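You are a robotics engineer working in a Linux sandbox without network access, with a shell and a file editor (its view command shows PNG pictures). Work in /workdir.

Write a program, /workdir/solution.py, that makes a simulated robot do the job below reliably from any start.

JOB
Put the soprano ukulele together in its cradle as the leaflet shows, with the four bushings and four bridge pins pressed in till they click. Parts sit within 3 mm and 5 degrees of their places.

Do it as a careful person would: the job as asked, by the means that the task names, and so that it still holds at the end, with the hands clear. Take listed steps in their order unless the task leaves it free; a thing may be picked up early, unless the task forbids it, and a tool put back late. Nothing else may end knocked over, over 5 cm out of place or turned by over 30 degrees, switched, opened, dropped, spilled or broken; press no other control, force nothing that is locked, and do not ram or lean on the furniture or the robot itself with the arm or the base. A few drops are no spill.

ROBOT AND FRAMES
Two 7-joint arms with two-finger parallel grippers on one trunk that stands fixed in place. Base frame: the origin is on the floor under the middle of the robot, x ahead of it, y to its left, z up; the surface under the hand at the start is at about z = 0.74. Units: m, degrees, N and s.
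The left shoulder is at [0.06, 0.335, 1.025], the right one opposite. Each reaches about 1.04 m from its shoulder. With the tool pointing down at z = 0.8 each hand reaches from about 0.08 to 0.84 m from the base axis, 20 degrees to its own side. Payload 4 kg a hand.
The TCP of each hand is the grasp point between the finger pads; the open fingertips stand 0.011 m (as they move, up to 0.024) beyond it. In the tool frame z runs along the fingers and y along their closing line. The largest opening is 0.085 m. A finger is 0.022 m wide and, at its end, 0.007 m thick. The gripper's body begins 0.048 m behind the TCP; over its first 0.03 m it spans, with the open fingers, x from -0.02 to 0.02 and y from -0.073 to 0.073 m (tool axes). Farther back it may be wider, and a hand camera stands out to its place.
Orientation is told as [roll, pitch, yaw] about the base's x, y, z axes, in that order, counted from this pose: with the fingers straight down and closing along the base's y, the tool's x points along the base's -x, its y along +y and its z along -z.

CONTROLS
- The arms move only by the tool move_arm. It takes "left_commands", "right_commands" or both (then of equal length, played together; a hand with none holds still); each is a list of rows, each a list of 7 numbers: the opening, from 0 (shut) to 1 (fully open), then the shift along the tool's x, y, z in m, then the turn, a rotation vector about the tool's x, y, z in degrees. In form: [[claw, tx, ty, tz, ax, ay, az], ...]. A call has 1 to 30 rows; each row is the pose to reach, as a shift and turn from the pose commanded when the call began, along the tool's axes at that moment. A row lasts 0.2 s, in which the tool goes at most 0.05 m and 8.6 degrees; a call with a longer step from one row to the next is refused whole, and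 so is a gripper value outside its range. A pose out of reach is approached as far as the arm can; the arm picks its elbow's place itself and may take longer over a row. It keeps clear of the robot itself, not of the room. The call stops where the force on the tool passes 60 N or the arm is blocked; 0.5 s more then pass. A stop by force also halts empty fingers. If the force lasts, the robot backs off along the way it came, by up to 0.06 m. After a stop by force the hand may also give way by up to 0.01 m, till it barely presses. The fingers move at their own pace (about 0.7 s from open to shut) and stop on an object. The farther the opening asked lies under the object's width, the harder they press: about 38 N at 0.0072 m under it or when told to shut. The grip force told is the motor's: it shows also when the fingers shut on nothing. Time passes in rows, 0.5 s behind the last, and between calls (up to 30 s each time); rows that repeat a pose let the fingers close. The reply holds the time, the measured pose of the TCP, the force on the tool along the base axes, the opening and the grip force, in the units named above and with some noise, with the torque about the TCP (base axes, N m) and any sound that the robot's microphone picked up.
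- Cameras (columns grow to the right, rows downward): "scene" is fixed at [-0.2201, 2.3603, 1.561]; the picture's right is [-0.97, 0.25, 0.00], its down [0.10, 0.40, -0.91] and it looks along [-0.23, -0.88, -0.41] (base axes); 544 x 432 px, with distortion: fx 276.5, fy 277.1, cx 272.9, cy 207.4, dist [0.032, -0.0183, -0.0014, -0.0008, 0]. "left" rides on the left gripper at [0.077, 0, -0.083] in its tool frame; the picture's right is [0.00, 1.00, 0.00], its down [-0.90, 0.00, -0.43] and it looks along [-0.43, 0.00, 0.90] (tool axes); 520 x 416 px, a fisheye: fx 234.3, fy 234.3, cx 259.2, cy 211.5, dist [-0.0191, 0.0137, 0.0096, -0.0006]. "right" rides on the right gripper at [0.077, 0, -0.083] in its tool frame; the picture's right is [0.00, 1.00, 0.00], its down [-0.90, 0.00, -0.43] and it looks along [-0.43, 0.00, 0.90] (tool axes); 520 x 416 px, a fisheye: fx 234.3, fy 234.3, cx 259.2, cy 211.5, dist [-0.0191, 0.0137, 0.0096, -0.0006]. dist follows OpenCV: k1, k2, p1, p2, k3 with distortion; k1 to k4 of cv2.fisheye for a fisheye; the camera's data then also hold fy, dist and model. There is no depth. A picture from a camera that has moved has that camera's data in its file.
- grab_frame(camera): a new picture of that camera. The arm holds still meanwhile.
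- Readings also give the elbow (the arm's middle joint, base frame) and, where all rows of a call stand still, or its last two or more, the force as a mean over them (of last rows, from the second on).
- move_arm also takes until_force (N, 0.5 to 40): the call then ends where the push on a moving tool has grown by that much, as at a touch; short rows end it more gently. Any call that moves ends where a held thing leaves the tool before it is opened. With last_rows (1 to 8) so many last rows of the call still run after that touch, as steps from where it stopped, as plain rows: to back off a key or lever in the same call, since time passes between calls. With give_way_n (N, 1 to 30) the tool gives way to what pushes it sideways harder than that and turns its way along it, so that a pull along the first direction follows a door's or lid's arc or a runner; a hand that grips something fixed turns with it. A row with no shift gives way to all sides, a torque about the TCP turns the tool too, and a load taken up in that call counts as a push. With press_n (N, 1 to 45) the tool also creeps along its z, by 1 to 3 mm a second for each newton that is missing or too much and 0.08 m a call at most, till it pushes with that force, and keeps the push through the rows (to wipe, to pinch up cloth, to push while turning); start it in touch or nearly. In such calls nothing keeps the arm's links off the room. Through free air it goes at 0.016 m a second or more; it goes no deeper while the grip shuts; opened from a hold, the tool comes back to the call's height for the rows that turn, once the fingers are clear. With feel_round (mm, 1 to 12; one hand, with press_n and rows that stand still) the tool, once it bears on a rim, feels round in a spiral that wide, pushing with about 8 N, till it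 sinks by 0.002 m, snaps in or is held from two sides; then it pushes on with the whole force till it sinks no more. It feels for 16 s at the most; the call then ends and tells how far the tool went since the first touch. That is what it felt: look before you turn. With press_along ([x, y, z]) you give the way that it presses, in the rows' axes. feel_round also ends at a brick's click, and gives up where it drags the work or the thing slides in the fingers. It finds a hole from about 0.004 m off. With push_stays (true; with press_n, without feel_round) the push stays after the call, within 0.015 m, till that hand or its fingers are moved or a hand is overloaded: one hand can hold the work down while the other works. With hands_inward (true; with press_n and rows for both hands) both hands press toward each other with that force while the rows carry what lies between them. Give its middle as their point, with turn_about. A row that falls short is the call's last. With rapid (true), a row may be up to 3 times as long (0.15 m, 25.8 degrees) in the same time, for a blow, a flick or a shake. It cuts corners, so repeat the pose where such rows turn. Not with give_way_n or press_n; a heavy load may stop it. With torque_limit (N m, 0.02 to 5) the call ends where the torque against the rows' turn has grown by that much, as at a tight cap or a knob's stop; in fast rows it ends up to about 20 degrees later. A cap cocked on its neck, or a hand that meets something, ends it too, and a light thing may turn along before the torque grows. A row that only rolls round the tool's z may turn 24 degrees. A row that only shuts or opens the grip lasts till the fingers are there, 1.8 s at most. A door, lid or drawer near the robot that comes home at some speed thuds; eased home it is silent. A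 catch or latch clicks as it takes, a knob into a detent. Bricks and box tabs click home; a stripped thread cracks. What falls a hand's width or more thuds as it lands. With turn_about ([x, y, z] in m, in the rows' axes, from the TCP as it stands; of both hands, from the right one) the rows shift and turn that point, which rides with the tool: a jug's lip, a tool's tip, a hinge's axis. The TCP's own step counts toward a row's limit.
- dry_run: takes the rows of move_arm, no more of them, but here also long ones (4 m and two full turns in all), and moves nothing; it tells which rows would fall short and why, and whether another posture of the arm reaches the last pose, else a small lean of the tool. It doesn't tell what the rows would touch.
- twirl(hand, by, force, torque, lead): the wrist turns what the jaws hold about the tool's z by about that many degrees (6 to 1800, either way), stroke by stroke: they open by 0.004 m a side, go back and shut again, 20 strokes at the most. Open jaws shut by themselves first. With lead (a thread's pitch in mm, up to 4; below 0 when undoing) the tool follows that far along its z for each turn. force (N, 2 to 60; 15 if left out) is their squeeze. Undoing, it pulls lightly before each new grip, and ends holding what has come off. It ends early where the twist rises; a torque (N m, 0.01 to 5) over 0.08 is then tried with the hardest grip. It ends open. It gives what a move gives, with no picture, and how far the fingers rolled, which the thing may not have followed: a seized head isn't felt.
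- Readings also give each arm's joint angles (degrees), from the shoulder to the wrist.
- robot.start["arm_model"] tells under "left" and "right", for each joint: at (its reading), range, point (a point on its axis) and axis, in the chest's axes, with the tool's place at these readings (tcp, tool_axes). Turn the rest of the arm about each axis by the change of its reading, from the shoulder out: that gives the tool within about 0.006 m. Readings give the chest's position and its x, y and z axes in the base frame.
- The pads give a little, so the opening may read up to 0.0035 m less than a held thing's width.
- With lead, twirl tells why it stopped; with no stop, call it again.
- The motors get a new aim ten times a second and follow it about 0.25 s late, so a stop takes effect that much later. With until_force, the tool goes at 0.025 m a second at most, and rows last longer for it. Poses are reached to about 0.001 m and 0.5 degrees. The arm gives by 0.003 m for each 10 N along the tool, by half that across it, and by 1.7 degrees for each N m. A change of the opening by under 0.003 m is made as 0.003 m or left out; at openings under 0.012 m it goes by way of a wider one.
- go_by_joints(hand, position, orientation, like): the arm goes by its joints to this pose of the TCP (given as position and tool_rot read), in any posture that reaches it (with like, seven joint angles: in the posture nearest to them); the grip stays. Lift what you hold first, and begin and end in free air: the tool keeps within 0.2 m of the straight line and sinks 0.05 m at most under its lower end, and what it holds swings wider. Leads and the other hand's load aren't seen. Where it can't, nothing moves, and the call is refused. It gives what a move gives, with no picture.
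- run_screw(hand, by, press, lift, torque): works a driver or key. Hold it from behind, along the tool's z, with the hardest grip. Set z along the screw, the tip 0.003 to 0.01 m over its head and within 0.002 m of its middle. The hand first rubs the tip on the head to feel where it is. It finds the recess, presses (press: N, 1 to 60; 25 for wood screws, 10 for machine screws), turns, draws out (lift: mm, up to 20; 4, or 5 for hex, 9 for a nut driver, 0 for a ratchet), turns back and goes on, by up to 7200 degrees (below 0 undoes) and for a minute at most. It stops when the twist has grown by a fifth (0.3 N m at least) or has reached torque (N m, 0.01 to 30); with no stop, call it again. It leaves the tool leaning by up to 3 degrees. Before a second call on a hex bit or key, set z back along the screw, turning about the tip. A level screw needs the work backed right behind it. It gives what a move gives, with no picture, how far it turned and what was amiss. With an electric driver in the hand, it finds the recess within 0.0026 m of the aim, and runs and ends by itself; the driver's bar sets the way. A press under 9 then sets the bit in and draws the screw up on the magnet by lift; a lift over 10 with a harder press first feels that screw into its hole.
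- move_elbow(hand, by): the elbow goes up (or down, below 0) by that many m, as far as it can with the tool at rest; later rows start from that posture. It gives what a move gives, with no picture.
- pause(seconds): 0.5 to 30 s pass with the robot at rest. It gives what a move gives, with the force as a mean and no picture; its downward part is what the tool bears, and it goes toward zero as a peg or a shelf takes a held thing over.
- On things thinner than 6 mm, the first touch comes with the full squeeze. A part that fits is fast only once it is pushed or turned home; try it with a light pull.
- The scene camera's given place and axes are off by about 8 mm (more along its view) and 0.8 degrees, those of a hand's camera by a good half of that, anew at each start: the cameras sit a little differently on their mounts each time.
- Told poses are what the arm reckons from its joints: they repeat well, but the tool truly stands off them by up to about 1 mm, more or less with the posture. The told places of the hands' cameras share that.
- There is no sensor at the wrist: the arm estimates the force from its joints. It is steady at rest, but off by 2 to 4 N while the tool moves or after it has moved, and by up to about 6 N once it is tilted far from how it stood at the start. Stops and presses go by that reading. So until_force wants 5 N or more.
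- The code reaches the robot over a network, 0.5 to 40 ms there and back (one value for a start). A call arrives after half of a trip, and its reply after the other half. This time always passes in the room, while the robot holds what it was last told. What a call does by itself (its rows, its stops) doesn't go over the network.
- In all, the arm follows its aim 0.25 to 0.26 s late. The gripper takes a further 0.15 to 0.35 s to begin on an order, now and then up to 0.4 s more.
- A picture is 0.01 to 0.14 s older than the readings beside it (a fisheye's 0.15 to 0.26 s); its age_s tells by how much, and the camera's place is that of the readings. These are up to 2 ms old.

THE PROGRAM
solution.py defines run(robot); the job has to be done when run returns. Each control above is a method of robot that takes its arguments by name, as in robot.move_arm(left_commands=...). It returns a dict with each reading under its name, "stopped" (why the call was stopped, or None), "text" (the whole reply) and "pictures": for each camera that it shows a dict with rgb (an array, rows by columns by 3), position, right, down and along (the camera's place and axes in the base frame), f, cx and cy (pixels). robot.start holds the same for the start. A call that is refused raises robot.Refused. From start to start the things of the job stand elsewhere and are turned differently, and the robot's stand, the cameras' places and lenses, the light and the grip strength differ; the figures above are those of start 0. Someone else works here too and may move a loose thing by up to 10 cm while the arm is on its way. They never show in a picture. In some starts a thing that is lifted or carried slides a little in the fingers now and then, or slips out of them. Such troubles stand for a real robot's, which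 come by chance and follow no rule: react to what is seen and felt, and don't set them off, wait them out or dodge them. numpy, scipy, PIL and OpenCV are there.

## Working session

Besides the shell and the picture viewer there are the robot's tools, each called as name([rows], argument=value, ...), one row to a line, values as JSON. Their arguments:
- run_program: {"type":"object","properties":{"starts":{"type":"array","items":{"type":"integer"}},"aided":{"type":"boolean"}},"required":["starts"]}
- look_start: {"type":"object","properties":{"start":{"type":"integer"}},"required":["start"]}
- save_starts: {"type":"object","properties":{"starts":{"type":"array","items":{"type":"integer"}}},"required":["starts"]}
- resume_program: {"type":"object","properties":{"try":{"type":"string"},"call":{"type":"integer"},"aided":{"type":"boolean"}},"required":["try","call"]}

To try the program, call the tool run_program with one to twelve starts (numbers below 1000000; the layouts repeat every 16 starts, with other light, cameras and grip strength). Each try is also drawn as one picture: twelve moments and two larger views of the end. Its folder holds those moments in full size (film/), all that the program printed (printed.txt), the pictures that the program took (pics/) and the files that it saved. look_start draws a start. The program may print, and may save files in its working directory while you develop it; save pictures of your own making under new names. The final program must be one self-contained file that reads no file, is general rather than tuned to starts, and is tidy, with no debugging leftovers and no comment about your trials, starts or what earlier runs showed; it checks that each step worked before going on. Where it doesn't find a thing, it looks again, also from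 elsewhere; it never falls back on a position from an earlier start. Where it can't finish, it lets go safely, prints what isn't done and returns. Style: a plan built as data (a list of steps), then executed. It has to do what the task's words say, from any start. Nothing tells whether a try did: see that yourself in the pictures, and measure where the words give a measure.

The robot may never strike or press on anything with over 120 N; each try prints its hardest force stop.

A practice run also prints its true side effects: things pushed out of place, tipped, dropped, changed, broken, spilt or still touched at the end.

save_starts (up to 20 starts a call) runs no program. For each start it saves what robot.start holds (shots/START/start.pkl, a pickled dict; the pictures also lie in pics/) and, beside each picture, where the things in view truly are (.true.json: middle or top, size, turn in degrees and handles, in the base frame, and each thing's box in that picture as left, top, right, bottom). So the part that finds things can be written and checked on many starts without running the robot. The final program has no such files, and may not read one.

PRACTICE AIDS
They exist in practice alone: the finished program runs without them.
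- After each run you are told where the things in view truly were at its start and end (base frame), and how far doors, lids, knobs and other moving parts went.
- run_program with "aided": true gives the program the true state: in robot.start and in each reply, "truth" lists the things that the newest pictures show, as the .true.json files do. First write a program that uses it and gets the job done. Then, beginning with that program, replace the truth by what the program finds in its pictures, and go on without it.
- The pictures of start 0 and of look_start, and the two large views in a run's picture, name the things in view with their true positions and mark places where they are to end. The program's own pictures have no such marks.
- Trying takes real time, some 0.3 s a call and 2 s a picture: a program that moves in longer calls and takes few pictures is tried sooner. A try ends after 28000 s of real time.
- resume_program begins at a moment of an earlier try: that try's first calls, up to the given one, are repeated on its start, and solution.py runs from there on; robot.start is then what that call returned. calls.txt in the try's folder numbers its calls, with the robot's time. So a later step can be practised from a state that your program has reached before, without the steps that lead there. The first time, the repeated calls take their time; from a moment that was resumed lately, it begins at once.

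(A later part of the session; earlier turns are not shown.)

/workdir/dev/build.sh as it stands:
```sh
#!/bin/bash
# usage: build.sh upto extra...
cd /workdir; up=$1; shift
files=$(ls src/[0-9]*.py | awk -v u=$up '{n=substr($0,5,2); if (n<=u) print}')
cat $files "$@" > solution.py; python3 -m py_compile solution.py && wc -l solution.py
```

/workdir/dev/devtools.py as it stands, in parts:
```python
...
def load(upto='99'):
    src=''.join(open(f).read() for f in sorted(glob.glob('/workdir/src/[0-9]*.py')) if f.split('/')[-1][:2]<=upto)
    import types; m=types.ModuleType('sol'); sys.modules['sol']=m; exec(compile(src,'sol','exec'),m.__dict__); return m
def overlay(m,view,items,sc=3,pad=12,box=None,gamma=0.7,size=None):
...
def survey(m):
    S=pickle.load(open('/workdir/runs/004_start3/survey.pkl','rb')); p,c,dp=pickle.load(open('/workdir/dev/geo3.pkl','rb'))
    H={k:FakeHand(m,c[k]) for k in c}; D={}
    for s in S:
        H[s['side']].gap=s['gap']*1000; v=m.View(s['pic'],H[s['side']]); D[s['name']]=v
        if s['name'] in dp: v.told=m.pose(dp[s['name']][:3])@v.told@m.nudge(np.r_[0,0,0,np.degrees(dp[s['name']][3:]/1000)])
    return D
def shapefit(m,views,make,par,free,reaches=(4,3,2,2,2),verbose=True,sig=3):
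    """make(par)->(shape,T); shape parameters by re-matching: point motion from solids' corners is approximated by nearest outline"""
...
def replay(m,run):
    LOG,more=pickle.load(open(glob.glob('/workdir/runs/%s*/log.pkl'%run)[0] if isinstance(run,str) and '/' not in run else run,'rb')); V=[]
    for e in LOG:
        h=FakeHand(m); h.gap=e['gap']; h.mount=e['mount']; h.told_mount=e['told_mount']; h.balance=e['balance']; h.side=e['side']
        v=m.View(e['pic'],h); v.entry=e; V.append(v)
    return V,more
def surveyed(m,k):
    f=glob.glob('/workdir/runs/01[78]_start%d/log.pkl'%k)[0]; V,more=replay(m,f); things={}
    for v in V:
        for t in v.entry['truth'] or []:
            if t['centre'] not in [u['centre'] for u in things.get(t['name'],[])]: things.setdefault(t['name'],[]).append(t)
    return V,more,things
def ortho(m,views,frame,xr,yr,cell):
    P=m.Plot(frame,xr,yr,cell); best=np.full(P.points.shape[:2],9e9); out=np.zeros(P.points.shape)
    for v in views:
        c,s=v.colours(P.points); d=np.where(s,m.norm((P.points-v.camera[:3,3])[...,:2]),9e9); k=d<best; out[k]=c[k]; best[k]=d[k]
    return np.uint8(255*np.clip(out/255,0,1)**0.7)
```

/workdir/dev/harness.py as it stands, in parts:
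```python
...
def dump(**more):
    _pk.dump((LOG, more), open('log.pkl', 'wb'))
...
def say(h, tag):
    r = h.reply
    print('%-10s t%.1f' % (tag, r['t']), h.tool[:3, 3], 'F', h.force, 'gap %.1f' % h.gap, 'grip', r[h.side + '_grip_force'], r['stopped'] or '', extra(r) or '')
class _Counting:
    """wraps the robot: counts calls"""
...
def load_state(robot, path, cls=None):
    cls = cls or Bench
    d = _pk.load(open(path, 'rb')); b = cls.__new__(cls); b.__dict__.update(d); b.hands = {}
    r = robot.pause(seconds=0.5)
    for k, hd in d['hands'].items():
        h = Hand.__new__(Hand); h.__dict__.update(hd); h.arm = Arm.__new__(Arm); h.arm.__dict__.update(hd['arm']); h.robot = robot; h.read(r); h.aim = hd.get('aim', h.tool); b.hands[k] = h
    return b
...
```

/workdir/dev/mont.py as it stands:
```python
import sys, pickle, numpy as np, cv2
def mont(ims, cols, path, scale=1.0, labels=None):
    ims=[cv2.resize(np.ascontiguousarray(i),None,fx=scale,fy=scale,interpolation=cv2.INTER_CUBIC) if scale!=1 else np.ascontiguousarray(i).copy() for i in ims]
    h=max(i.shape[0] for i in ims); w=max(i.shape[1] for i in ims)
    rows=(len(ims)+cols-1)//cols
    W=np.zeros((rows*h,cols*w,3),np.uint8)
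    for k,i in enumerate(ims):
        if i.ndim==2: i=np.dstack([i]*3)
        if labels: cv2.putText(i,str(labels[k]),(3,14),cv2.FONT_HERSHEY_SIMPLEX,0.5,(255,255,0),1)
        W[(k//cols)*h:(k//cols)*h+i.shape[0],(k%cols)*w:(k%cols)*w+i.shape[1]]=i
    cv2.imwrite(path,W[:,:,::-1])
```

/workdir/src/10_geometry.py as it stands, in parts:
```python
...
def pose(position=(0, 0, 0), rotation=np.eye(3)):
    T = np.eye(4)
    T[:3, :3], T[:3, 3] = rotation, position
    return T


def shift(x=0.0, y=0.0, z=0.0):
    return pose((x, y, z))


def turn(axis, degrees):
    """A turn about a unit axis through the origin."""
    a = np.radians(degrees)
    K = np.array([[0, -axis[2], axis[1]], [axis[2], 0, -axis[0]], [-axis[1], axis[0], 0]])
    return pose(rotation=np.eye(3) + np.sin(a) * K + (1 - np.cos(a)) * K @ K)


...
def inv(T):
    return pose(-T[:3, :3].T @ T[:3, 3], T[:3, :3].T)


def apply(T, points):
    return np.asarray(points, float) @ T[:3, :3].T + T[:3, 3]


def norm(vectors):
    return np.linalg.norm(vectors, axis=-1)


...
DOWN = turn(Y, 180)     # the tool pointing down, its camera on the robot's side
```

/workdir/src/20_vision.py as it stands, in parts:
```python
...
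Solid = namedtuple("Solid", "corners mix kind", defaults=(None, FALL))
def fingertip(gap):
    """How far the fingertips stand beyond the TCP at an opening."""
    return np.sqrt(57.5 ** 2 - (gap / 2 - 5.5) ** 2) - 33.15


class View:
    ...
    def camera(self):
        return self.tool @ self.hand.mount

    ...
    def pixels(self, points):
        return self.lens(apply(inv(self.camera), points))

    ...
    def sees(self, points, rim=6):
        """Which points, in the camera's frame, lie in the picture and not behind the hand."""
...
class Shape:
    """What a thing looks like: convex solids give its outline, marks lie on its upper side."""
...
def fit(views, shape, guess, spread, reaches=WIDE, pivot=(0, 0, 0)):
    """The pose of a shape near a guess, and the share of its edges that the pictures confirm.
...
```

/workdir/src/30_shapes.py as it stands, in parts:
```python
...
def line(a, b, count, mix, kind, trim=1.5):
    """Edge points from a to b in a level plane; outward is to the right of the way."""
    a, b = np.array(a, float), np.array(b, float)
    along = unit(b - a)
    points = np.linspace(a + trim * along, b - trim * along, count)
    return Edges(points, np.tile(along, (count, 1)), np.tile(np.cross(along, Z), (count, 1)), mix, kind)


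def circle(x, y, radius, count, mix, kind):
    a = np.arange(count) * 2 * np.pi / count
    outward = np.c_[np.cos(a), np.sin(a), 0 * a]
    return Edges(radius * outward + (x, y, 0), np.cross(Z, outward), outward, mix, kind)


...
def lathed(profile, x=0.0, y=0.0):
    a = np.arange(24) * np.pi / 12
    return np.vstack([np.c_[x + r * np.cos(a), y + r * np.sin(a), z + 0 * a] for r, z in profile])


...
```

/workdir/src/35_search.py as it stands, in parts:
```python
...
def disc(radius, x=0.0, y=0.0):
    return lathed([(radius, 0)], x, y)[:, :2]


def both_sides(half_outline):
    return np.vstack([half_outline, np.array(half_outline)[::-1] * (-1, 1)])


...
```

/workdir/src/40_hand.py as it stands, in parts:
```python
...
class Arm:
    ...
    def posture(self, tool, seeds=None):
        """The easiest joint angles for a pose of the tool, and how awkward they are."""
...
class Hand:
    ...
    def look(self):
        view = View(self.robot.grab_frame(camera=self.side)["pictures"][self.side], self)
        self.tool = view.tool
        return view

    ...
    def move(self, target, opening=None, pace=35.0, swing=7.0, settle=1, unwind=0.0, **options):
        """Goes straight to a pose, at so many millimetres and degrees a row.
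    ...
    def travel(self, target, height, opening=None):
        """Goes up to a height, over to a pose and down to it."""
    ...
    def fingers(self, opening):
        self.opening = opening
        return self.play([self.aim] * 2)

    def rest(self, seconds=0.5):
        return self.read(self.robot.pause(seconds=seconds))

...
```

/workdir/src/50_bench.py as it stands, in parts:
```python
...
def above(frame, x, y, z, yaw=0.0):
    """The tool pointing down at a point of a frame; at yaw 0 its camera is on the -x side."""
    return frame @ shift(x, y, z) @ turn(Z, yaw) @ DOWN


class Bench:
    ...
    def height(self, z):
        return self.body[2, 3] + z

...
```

View /workdir/v/a.png

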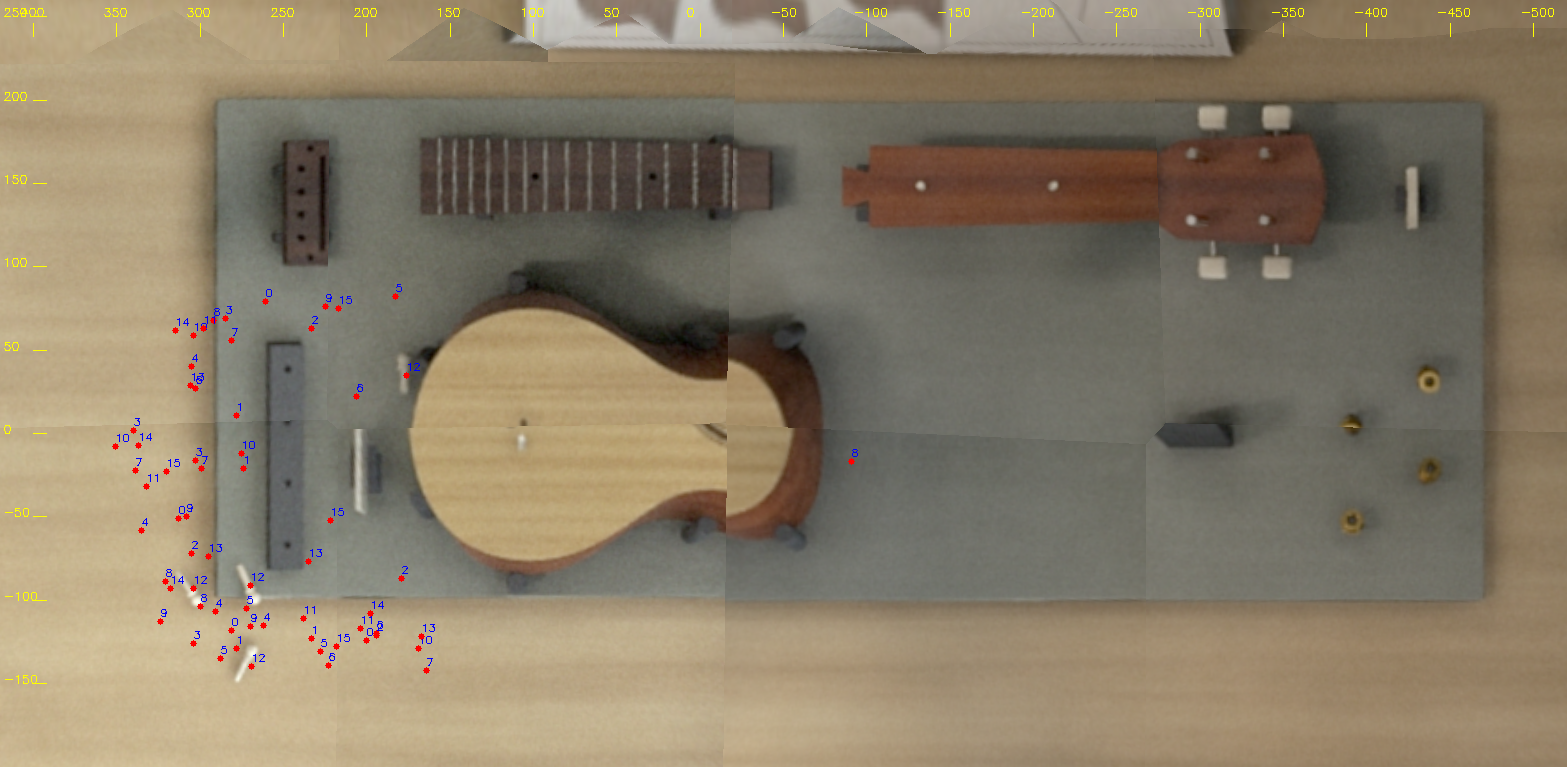

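```bash
cd /workdir; python3 - <<'E'
import sys; sys.path.insert(0,'dev')
from devtools import *
m=load()
V,more=replay(m,'016'); B=more['body']
def box(p): return m.Shape([m.Solid(np.array([(x,y,z) for x in (p['x0'],p['x1']) for y in (p['y0'],p['y1']) for z in (p['z'],-55.2)]),(-0.0,-1.0,1.0),m.FALL)],[m.circle(p['hx']+p['d']*k,p['hy'],2.2,10,m.GREY,m.RISE)._replace(points=m.circle(p['hx']+p['d']*k,p['hy'],2.2,10,m.GREY,m.RISE).points+(0,0,p['z'])) for k in range(4)]),B
vs=[V[k] for k in (0,1,2,8,9,10)]
p=shapefit(m,vs,box,dict(x0=-82,x1=52,y0=238,y1=259,z=-47,hx=-66,d=34,hy=249),['x0','x1','y0','y1','z','hx','d','hy'],(10,8,6,4,3,2,2))
ims=[overlay(m,v,[box(p)],size=380) for v in vs[:4]]
o=[]
for k,z in ((18,-47),(16,-47)):
    o.append(ortho(m,[V[k]],B@m.shift(z=z),(-110,200),(100,300),0.5))
mont(ims,4,'v/a.png')
V,more,things=surveyed(m,0); B=more['body']
S=[v for v in V if v.entry.get('survey')]
im=ortho(m,S[:4],B@m.shift(z=-48),(-100,210),(-470,-20),0.5).transpose(1,0,2)[::-1,::-1]
im=np.ascontiguousarray(im)
for y in range(-450,-20,50): cv2.putText(im,str(y),(int((-20-y)*2)-15,12),0,0.4,(255,255,0),1); cv2.line(im,(int((-20-y)*2),15),(int((-20-y)*2),25),(255,255,0),1)
for x in range(-50,201,50): cv2.putText(im,str(x),(0,int((210-x)*2)),0,0.4,(255,255,0),1); cv2.line(im,(25,int((210-x)*2)),(35,int((210-x)*2)),(255,255,0),1)
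a=cv2.imread('v/a.png')[...,::-1]
im2=np.ascontiguousarray(ortho(m,[replay(m,'016')[0][k] for k in (18,8,10,9)],replay(m,'016')[1]['body']@m.shift(z=-47),(-100,210),(0,300),0.5).transpose(1,0,2)[::-1,::-1])
for y in range(50,300,50): cv2.putText(im2,str(y),(int((300-y)*2)-15,12),0,0.4,(255,255,0),1); cv2.line(im2,(int((300-y)*2),15),(int((300-y)*2),25),(255,255,0),1)
W=np.hstack([im2,im]); T=np.zeros((a.shape[0],W.shape[1],3),np.uint8); T[:,:min(a.shape[1],W.shape[1])]=a[:,:W.shape[1]]
cv2.imwrite('v/a.png',np.vstack([T,W])[...,::-1])
E
```

```text
x0=-81.11(0.17) x1=54.77(0.16) y0=239.36(0.10) y1=259.33(0.05) z=-45.75(0.08) hx=-67.21(0.09) d=36.08(0.05) hy=249.45(0.05) n 990 score 0.30
```

View /workdir/v/a.png

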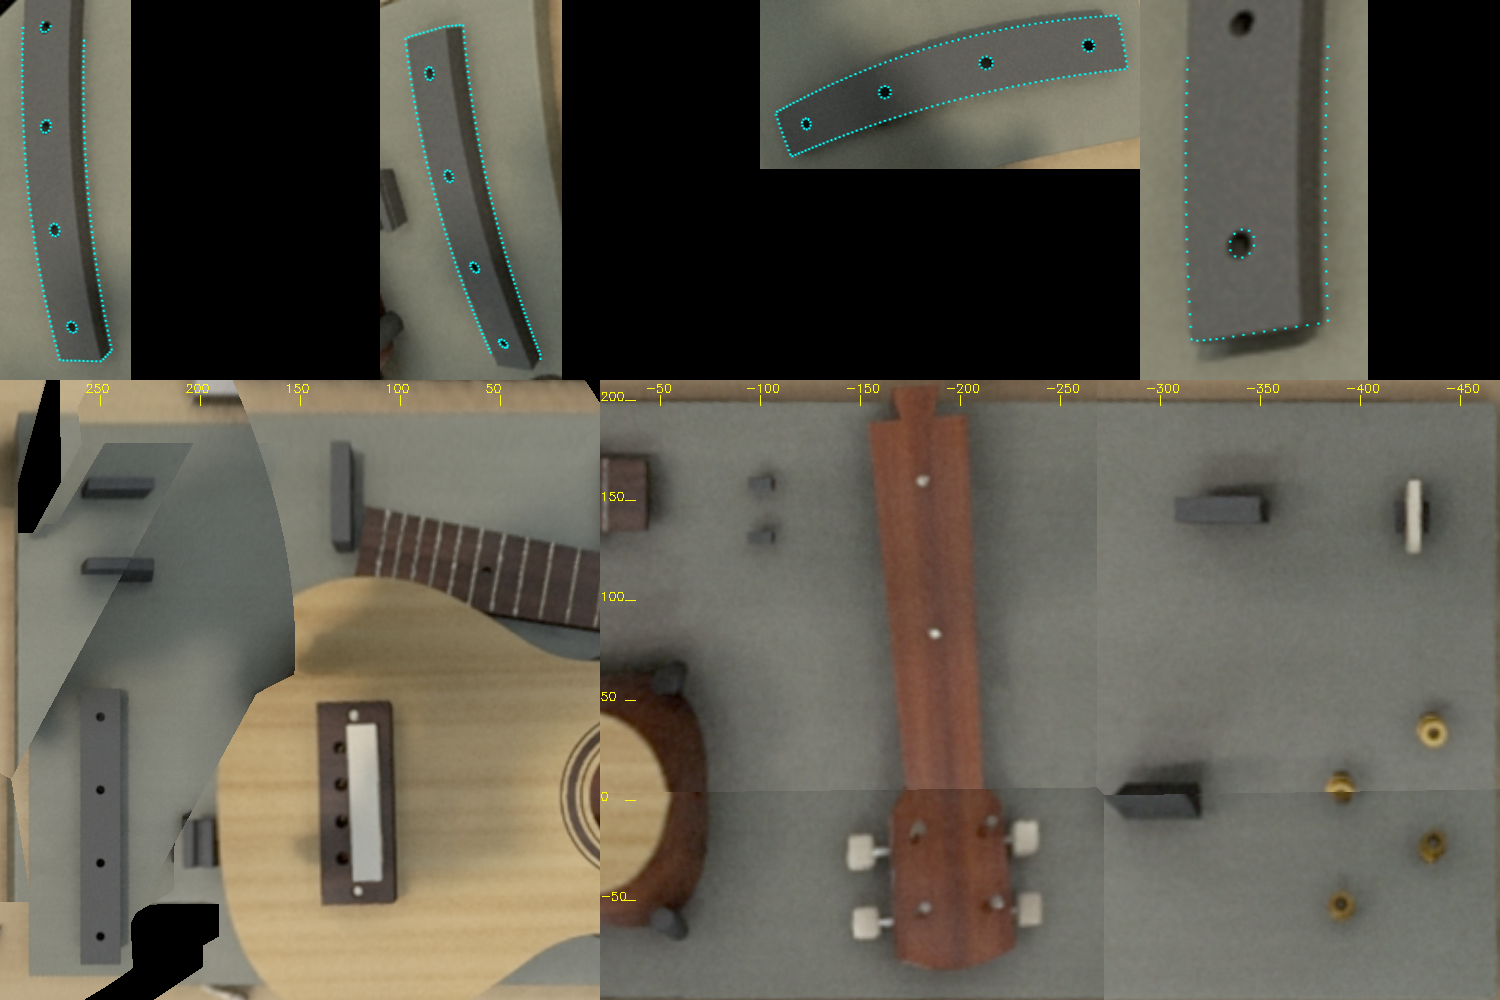

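```bash
cd /workdir; python3 - <<'E'
import sys; sys.path.insert(0,'dev')
from devtools import *
m=load()
def cyl(p,x,y): return m.Solid(m.lathed([(p['r'],p['z']),(p['r'],-55.2)],x,y),(1,-1,0),m.RISE)
for k in (0,7,12):
    V,more,things=surveyed(m,k); B=more['body']; S=[v for v in V if v.entry.get('survey')]
    def box(p): return m.Shape([],[m.circle(p['hx']+36*k,p['hy'],2.2,10,m.GREY,m.RISE)._replace(points=m.circle(p['hx']+36*k,p['hy'],2.2,10,m.GREY,m.RISE).points+(0,0,p['z'])) for k in range(4)]),B
    shapefit(m,S[4:],box,dict(z=-47,hx=-68,hy=249.4),['z','hx','hy'],(4,3,2,2))
    def brd(p): return m.Shape([m.Solid(np.array([(x,y,z) for x in (p['x0'],p['x1']) for y in (p['y0'],p['y1']) for z in (p['z'],-68.2)]),(1,-1,0),m.RISE)],spacing=6),B
    shapefit(m,S,brd,dict(x0=-98,x1=202,y0=-471,y1=289,z=-55.2),['x0','y0','y1'],(4,3,2,2))
V,more,things=surveyed(m,7); B=more['body']; S=[v for v in V if v.entry.get('survey')]
ims=[]
for v in (S[4],S[7],S[5],S[6],S[0],S[3]):
    im=np.ascontiguousarray(ortho(m,[v],B@m.shift(z=-15),(-110,110),(-90,220),0.62).transpose(1,0,2)[::-1,::-1])
    for x,y in [(88.5,107),(57.5,-2),(58,-52),(36,164)]:
        for s in (-1,1): cv2.circle(im,(int((220-y)/0.62),int((110-s*x)/0.62)),10,(0,255,255),1)
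    ims.append(im)
mont(ims,3,'v/a.png')
E
```

```text
z=-46.26(0.16) hx=-67.71(0.11) hy=248.75(0.11) n 150 score 0.97
x0=-97.82(0.06) y0=-470.75(0.10) y1=287.67(0.08) n 1827 score 0.67
z=-45.69(0.18) hx=-67.36(0.12) hy=248.68(0.11) n 150 score 0.91
x0=-99.69(0.07) y0=-469.64(0.11) y1=287.56(0.09) n 1768 score 0.50
z=-47.17(0.15) hx=-67.86(0.10) hy=249.24(0.11) n 150 score 0.99
x0=-98.75(0.08) y0=-471.33(0.12) y1=287.80(0.08) n 1821 score 0.47
```

View /workdir/v/a.png

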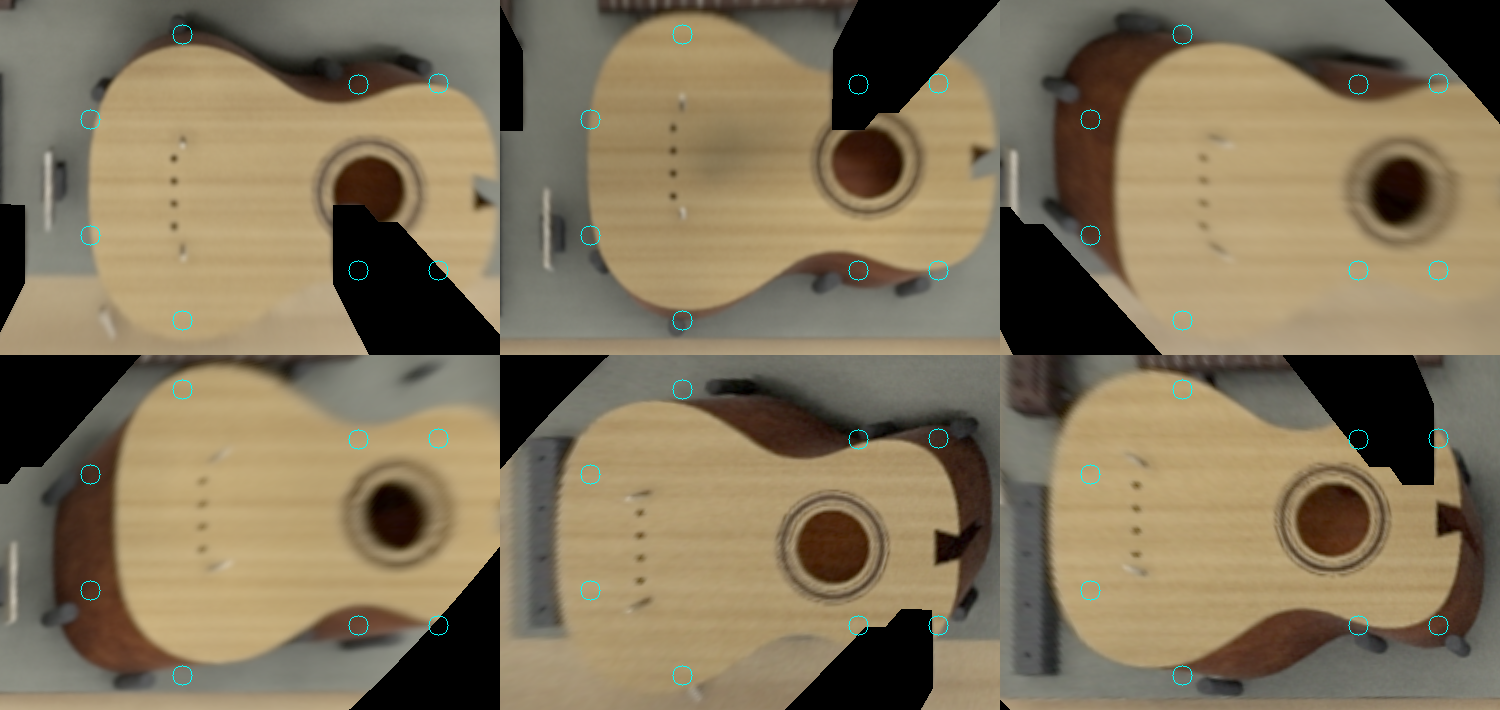

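```bash
cd /workdir; cat > dev/pins.py <<'E'
import sys; sys.path.insert(0,'dev')
from devtools import *
m=load(); out={}; ims=[]
for k in range(16):
    V,more,things=surveyed(m,k); B=more['body']; S=[v for v in V if v.entry.get('survey')]; out[k]=[]
    for t in things['bridge pin']:
        c=np.array(t['centre'])*1000.; c[2]=B[2,3]+(m.BOARD if c[2]>750 else m.TABLE)+2.7
        vs=sorted([v for v in S if v.sees(m.apply(m.inv(v.camera),c[None]))[0]],key=lambda v:m.norm(v.camera[:3,3]-c))[:3]
        best=max((m.fit(vs,m.PIN,m.pose(c)@m.turn(m.Z,a)@m.shift(x=-8.7,z=0.8)@m.turn(m.Y,-84),[1,2,2,8,0.5,0],(4,3,2,2),pivot=(0,0,-9)) for a in range(0,360,30)),key=lambda f:f.score)
        P=m.inv(B)@best.pose; out[k].append(P)
        im=overlay(m,vs[0],[(m.PIN,best.pose)],size=120,pad=14); cv2.putText(im,'%d %.2f'%(k,best.score),(2,12),0,0.4,(255,0,0),1); ims.append(im)
pickle.dump(out,open('dev/pins.pkl','wb')); mont(ims,12,'v/a.png')
E
python3 dev/pins.py
```

```text
(no output)
```

View /workdir/v/a.png

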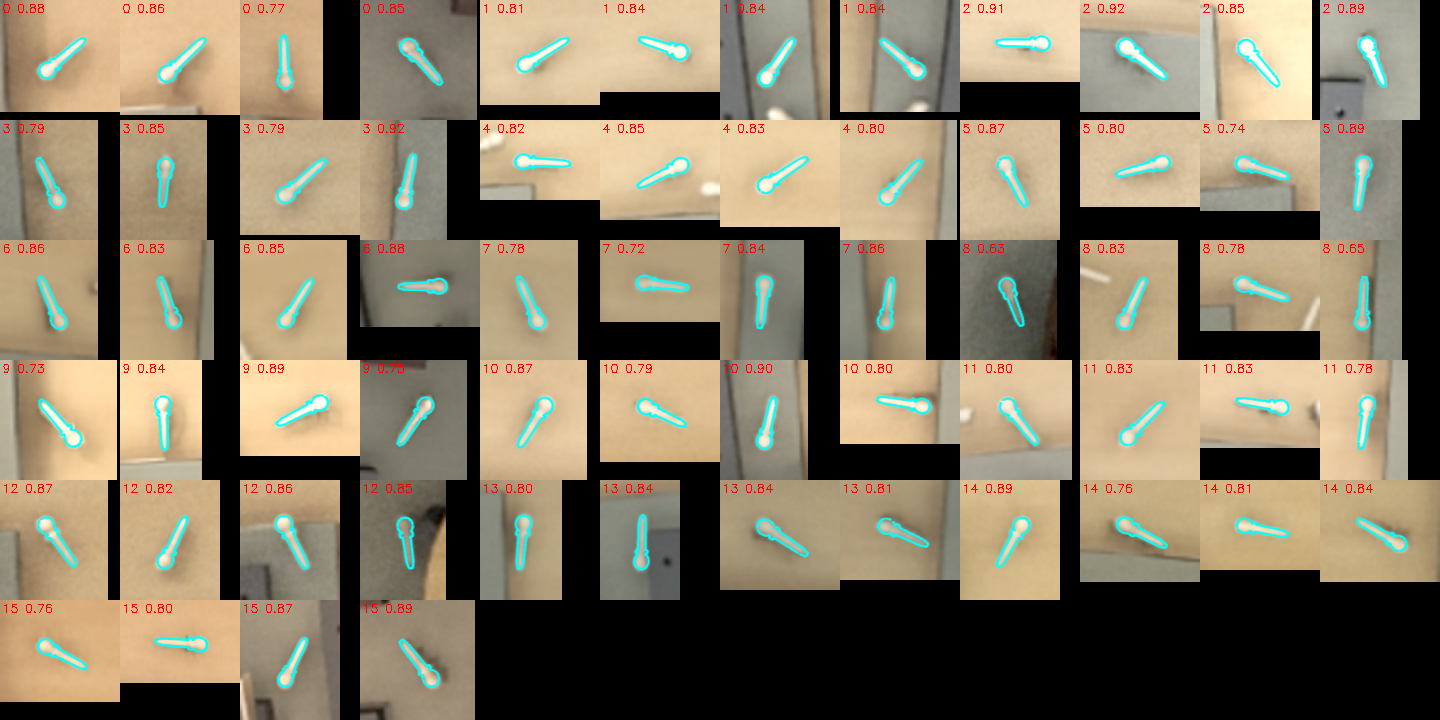

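```bash
cd /workdir; cat > dev/pinmap.py <<'E'
import sys; sys.path.insert(0,'dev')
from devtools import *
m=load(); out=pickle.load(open('dev/pins.pkl','rb'))
sc=4.5; im=np.full((int(270*sc),int(235*sc),3),230,np.uint8)
def px(p): p=np.array(p,float); return np.int32(np.c_[(370-p[:,1])*sc,(110-p[:,0])*sc]*16)
def rect(x0,x1,y0,y1): return [(x0,y0),(x1,y0),(x1,y1),(x0,y1)]
cv2.fillPoly(im,[px(rect(-98.5,202,-471,288))],(150,160,150),cv2.LINE_AA,4)
for poly in [rect(-81.7,54.3,239,259),rect(-35,-11,191,208),m.both_sides(m.BODY_OUTLINE),m.disc(5.5,46,162),m.disc(5.5,-46,162),rect(101,173,226,252)]: cv2.fillPoly(im,[px(poly)],(70,70,70),cv2.LINE_AA,4)
for k in out:
    for P in out[k]:
        pts=m.apply(P,[(0,0,0),(0,0,-21)]); q=px(pts[:,:2])
        cv2.line(im,tuple(q[0].tolist()),tuple(q[1].tolist()),(255,0,0),2,cv2.LINE_AA,4); cv2.circle(im,tuple(q[0].tolist()),int(3.5*sc*16),(255,0,0),1,cv2.LINE_AA,4); cv2.putText(im,str(k),tuple((q[0]//16+(-8,4)).tolist()),0,0.45,(0,0,255),1)
cv2.imwrite('v/a.png',im[...,::-1])
E
python3 dev/pinmap.py
```

```text
(no output)
```

View /workdir/v/a.png

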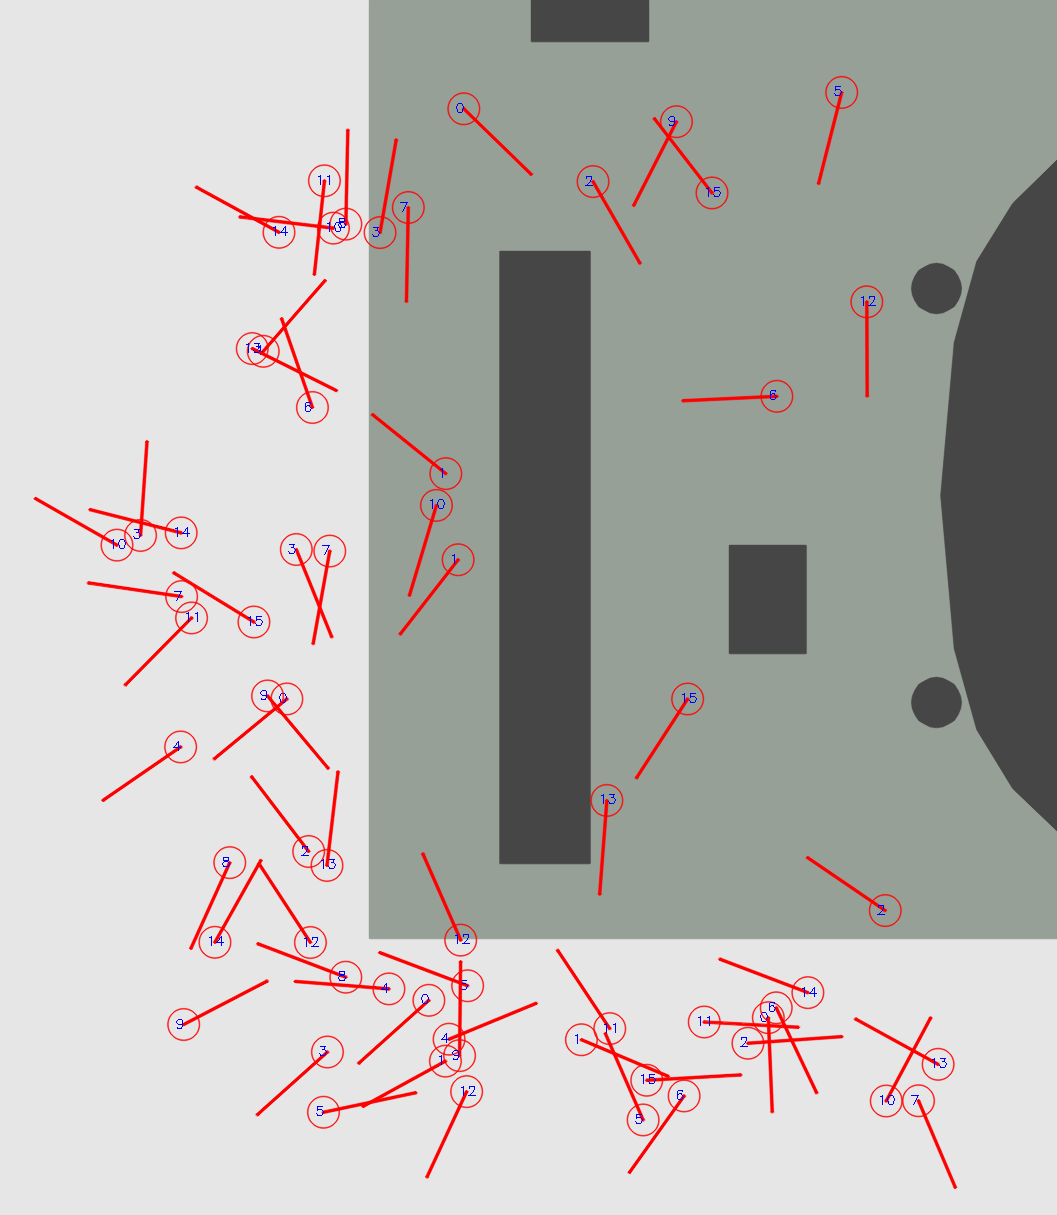

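```bash
cd /workdir; cat > dev/e14.py <<'E'
def run(robot):
    robot = _Counting(robot); robot.n = 361
    b = load_state(robot, '/workdir/runs/014_start14/saddle.pkl'); R, L = b.hands['right'], b.hands['left']
    tools = []
    try:
        L.travel(above(b.body, 0, 200, 100, 110), b.height(100), 20)
        T = pose((600, 150, 900), np.c_[(0, 0, 1), (-1, 0, 0), (0, -1, 0)]); T = T @ turn(X, -20) if (T @ turn(X, -20))[0, 2] > 0 else T @ turn(X, 20)
        print(np.linalg.det(T[:3, :3]), L.arm.posture(T)); L.move(T); say(L, 'T')
        tip = apply(T, (0, 0, 20))
        R.travel(shift(tip[0] + 26, tip[1] - 73, 955) @ turn(Z, -70) @ DOWN, 1000, 85); R.rest()
        for g in (0, 14, 34):
            L.fingers(g); L.rest(); tools.append((L.tool, L.gap)); R.look()
    finally:
        dump(tools=tools)
E
dev/build.sh 50 dev/harness.py dev/e14.py
```

```text
813 solution.py
```

resume_program(try="014_start14", call=361, aided=true)

```text
start 14: the program ran to its end; ended at 430 s after 17 calls; force stops 0; side effects: none; picture: runs/019_start14/film.png
truly, at the start (base frame, m): ukulele neck middle [0.778, -0.125, 0.779], turned -90.0 degrees; fretboard middle [0.785, 0.171, 0.765], turned -90.0 degrees; bone nut middle [0.775, -0.315, 0.766], turned -90.0 degrees; bridge middle [0.77, 0.35, 0.765], turned -90.0 degrees; bone saddle middle [0.61, 0.31, 0.766], turned -90.0 degrees; bridge pin middle [0.541, 0.429, 0.743], turned -96.0 degrees; bridge pin middle [0.526, 0.309, 0.743], turned 159.0 degrees; tuner bushing middle [0.58, -0.28, 0.764], turned -90.0 degrees; tuner bushing middle [0.61, -0.325, 0.764], turned -90.0 degrees; tuner bushing middle [0.64, -0.28, 0.764], turned -90.0 degrees; tuner bushing middle [0.67, -0.325,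 0.764], turned -90.0 degrees; soprano ukulele body middle [0.633, 0.155, 0.784], turned -90.0 degrees; ukulele workboard middle [0.685, 0.02, 0.767], turned -90.0 degrees
truly, at the end (base frame, m): ukulele neck middle [0.633, -0.089, 0.794], turned -90.0 degrees; fretboard middle [0.741, 0.128, 0.755], turned -100.0 degrees; bone nut middle [0.634, -0.136, 0.81], turned -90.0 degrees; bridge middle [0.634, 0.219, 0.812], turned -90.0 degrees; bone saddle middle [0.634, 0.211, 0.821], turned -89.0 degrees; bridge pin middle [0.541, 0.429, 0.743], turned -96.0 degrees; bridge pin middle [0.526, 0.309, 0.743], turned 159.0 degrees; bridge pin middle [0.627, 0.448, 0.743], turned 142.0 degrees; bridge pin middle [0.696, 0.426, 0.743], turned 153.0 degrees; tuner bushing middle [0.649, -0.169, 0.81], turned -89.0 degrees; tuner bushing middle [0.617, -0.169, 0.81], turned -89.0 degrees; soprano ukulele body middle [0.633, 0.156, 0.784], turned -90.0 degrees; ukulele workboard middle [0.685, 0.02, 0.767], turned -90.0 degrees; ukulele leaflet middle [0.958, 0.097, 0.873], turned -91.0 degrees
1.0 (array([-52.24,  92.07, -66.28, 101.62, -41.49,  29.14, 142.53]), np.float64(1.5477559684423692))
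T          t416.8 [600.76 149.64 899.81] F [-0.8  1.3 -0.3] gap 20.0 grip 0.1
```

```bash
cd /workdir; python3 - <<'E'
import sys; sys.path.insert(0,'dev')
from devtools import *
m=load(); V,more=replay(m,'019'); ims=[]
for v,(T,g) in zip(V,more['tools']):
    F=T@m.turn(m.Y,90)@m.shift(z=7)   # plot x = -tool z, plot z = tool x
    im=ortho(m,[v],F,(-35,70),(-52,52),0.2); im=np.ascontiguousarray(im); im=(255*(im/255.)**0.7).astype(np.uint8)
    for z in range(-60,31,10): x=int((-z+35)/0.2); cv2.line(im,(x,0),(x,12),(255,255,0),1); cv2.putText(im,str(z),(x-10,25),0,0.4,(255,255,0),1)
    for y in range(-50,51,10): x=int((y+52)/0.2); cv2.line(im,(0,x),(12,x),(255,255,0),1); cv2.putText(im,str(y),(14,x+4),0,0.4,(255,255,0),1)
    tip=m.fingertip(g)
    for s in (-1,1):
        pts=[(tip,g/2),(tip,g/2+8),(tip-5,g/2+8),(tip-5,g/2+15),(tip-44,g/2+15)]
        cv2.polylines(im,[np.int32([((-z+35)/0.2,(s*y+52)/0.2) for z,y in pts])],False,(0,255,255),1)
    ims.append(im); print(g, m.apply(m.inv(T),v.camera[:3,3]))
mont(ims,3,'v/a.png')
E
```

```text
0.0 [139.48   2.48  22.9 ]
14.0 [139.48   2.43  22.93]
34.0 [139.48   2.43  22.93]
```

View /workdir/v/a.png

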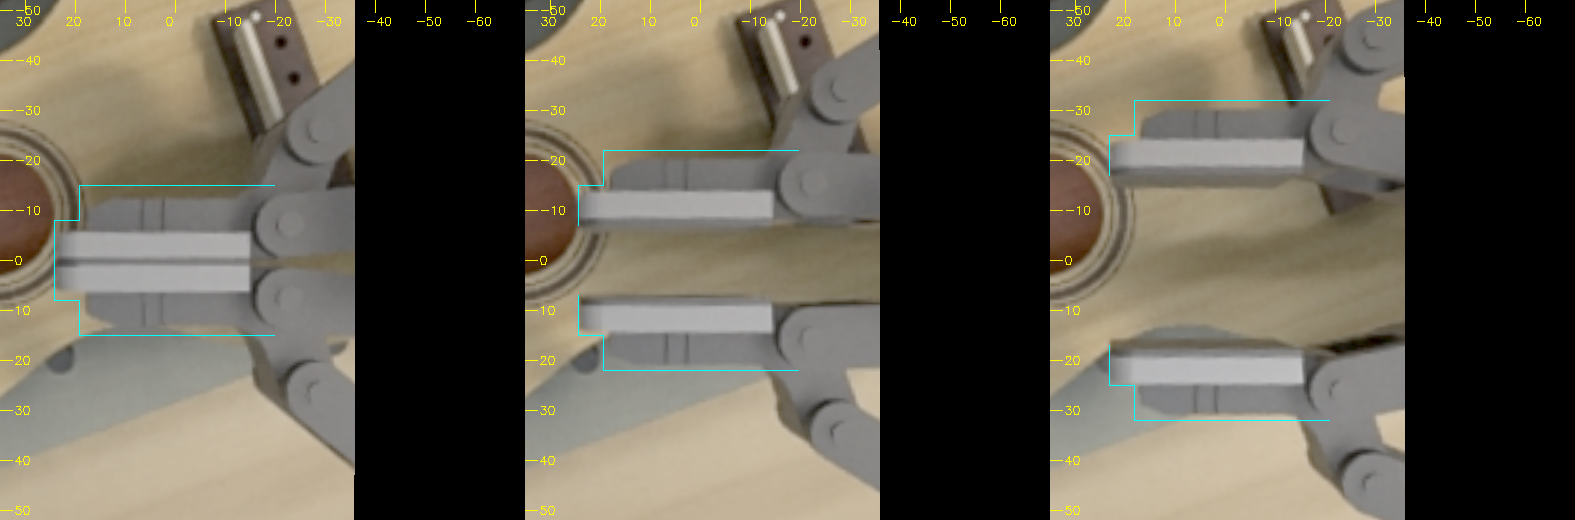

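```bash
cd /workdir; python3 - <<'E'
import sys; sys.path.insert(0,'dev')
from devtools import *
m=load(); D=survey(m); print(list(D)); 
B=m.shift(583,60.6,808.2)
ims=[]
for name,c,r in (('nut',(142,-425.6,-41),26),('saddle',(-23,199.4,-42),34),('bridge',(137,239.4,-42),45),('bush',(7,-390.6,-43),14)):
    p=m.apply(B,c); vs=sorted([v for v in D.values() if v.sees(m.apply(m.inv(v.camera),p[None]))[0]],key=lambda v:m.norm(v.camera[:3,3]-p))[:5]
    for v in vs:
        q=v.pixels(p[None])[0]; R=r*234/m.norm(v.camera[:3,3]-p)
        M=np.array([[150/R,0,150-q[0]*150/R],[0,150/R,125-q[1]*150/R]]); ims.append(np.uint8(np.clip(cv2.warpAffine(v.rgb,M,(300,250),flags=cv2.INTER_CUBIC),0,255)))
mont(ims,5,'v/a.png')
E
```

```text
['settle', 'R_over', 'R_bush0', 'R_bush1', 'R_bushlow', 'R_nutlow', 'R_nut0', 'R_head0', 'R_head1', 'R_neck1', 'R_neck2', 'R_neck3', 'R_necklow3', 'R_necklow2', 'R_necklow1', 'R_rest', 'R_mort0', 'R_mort1', 'R_mort90', 'R_mort90b', 'R_heel90', 'R_heel90low', 'R_neck90', 'R_head90', 'R_nut90', 'R_bush90', 'R_bush180', 'R_head180', 'R_mort270', 'R_mort270low', 'L_over', 'L_holes0', 'L_holes1', 'L_rose', 'L_mort', 'L_fret0', 'L_fret1', 'L_fret2', 'L_bridge0', 'L_bridgelow', 'L_saddle0', 'L_pins0', 'L_pins1', 'L_pins90', 'L_saddle90', 'L_bridge90', 'L_fret90', 'L_holes90', 'L_holes90low', 'L_mort90', 'L_holes180', 'L_holes270', 'L_saddle270', 'L_bridge270', 'L_hand', 'R_hand', 'L_hand90']
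```

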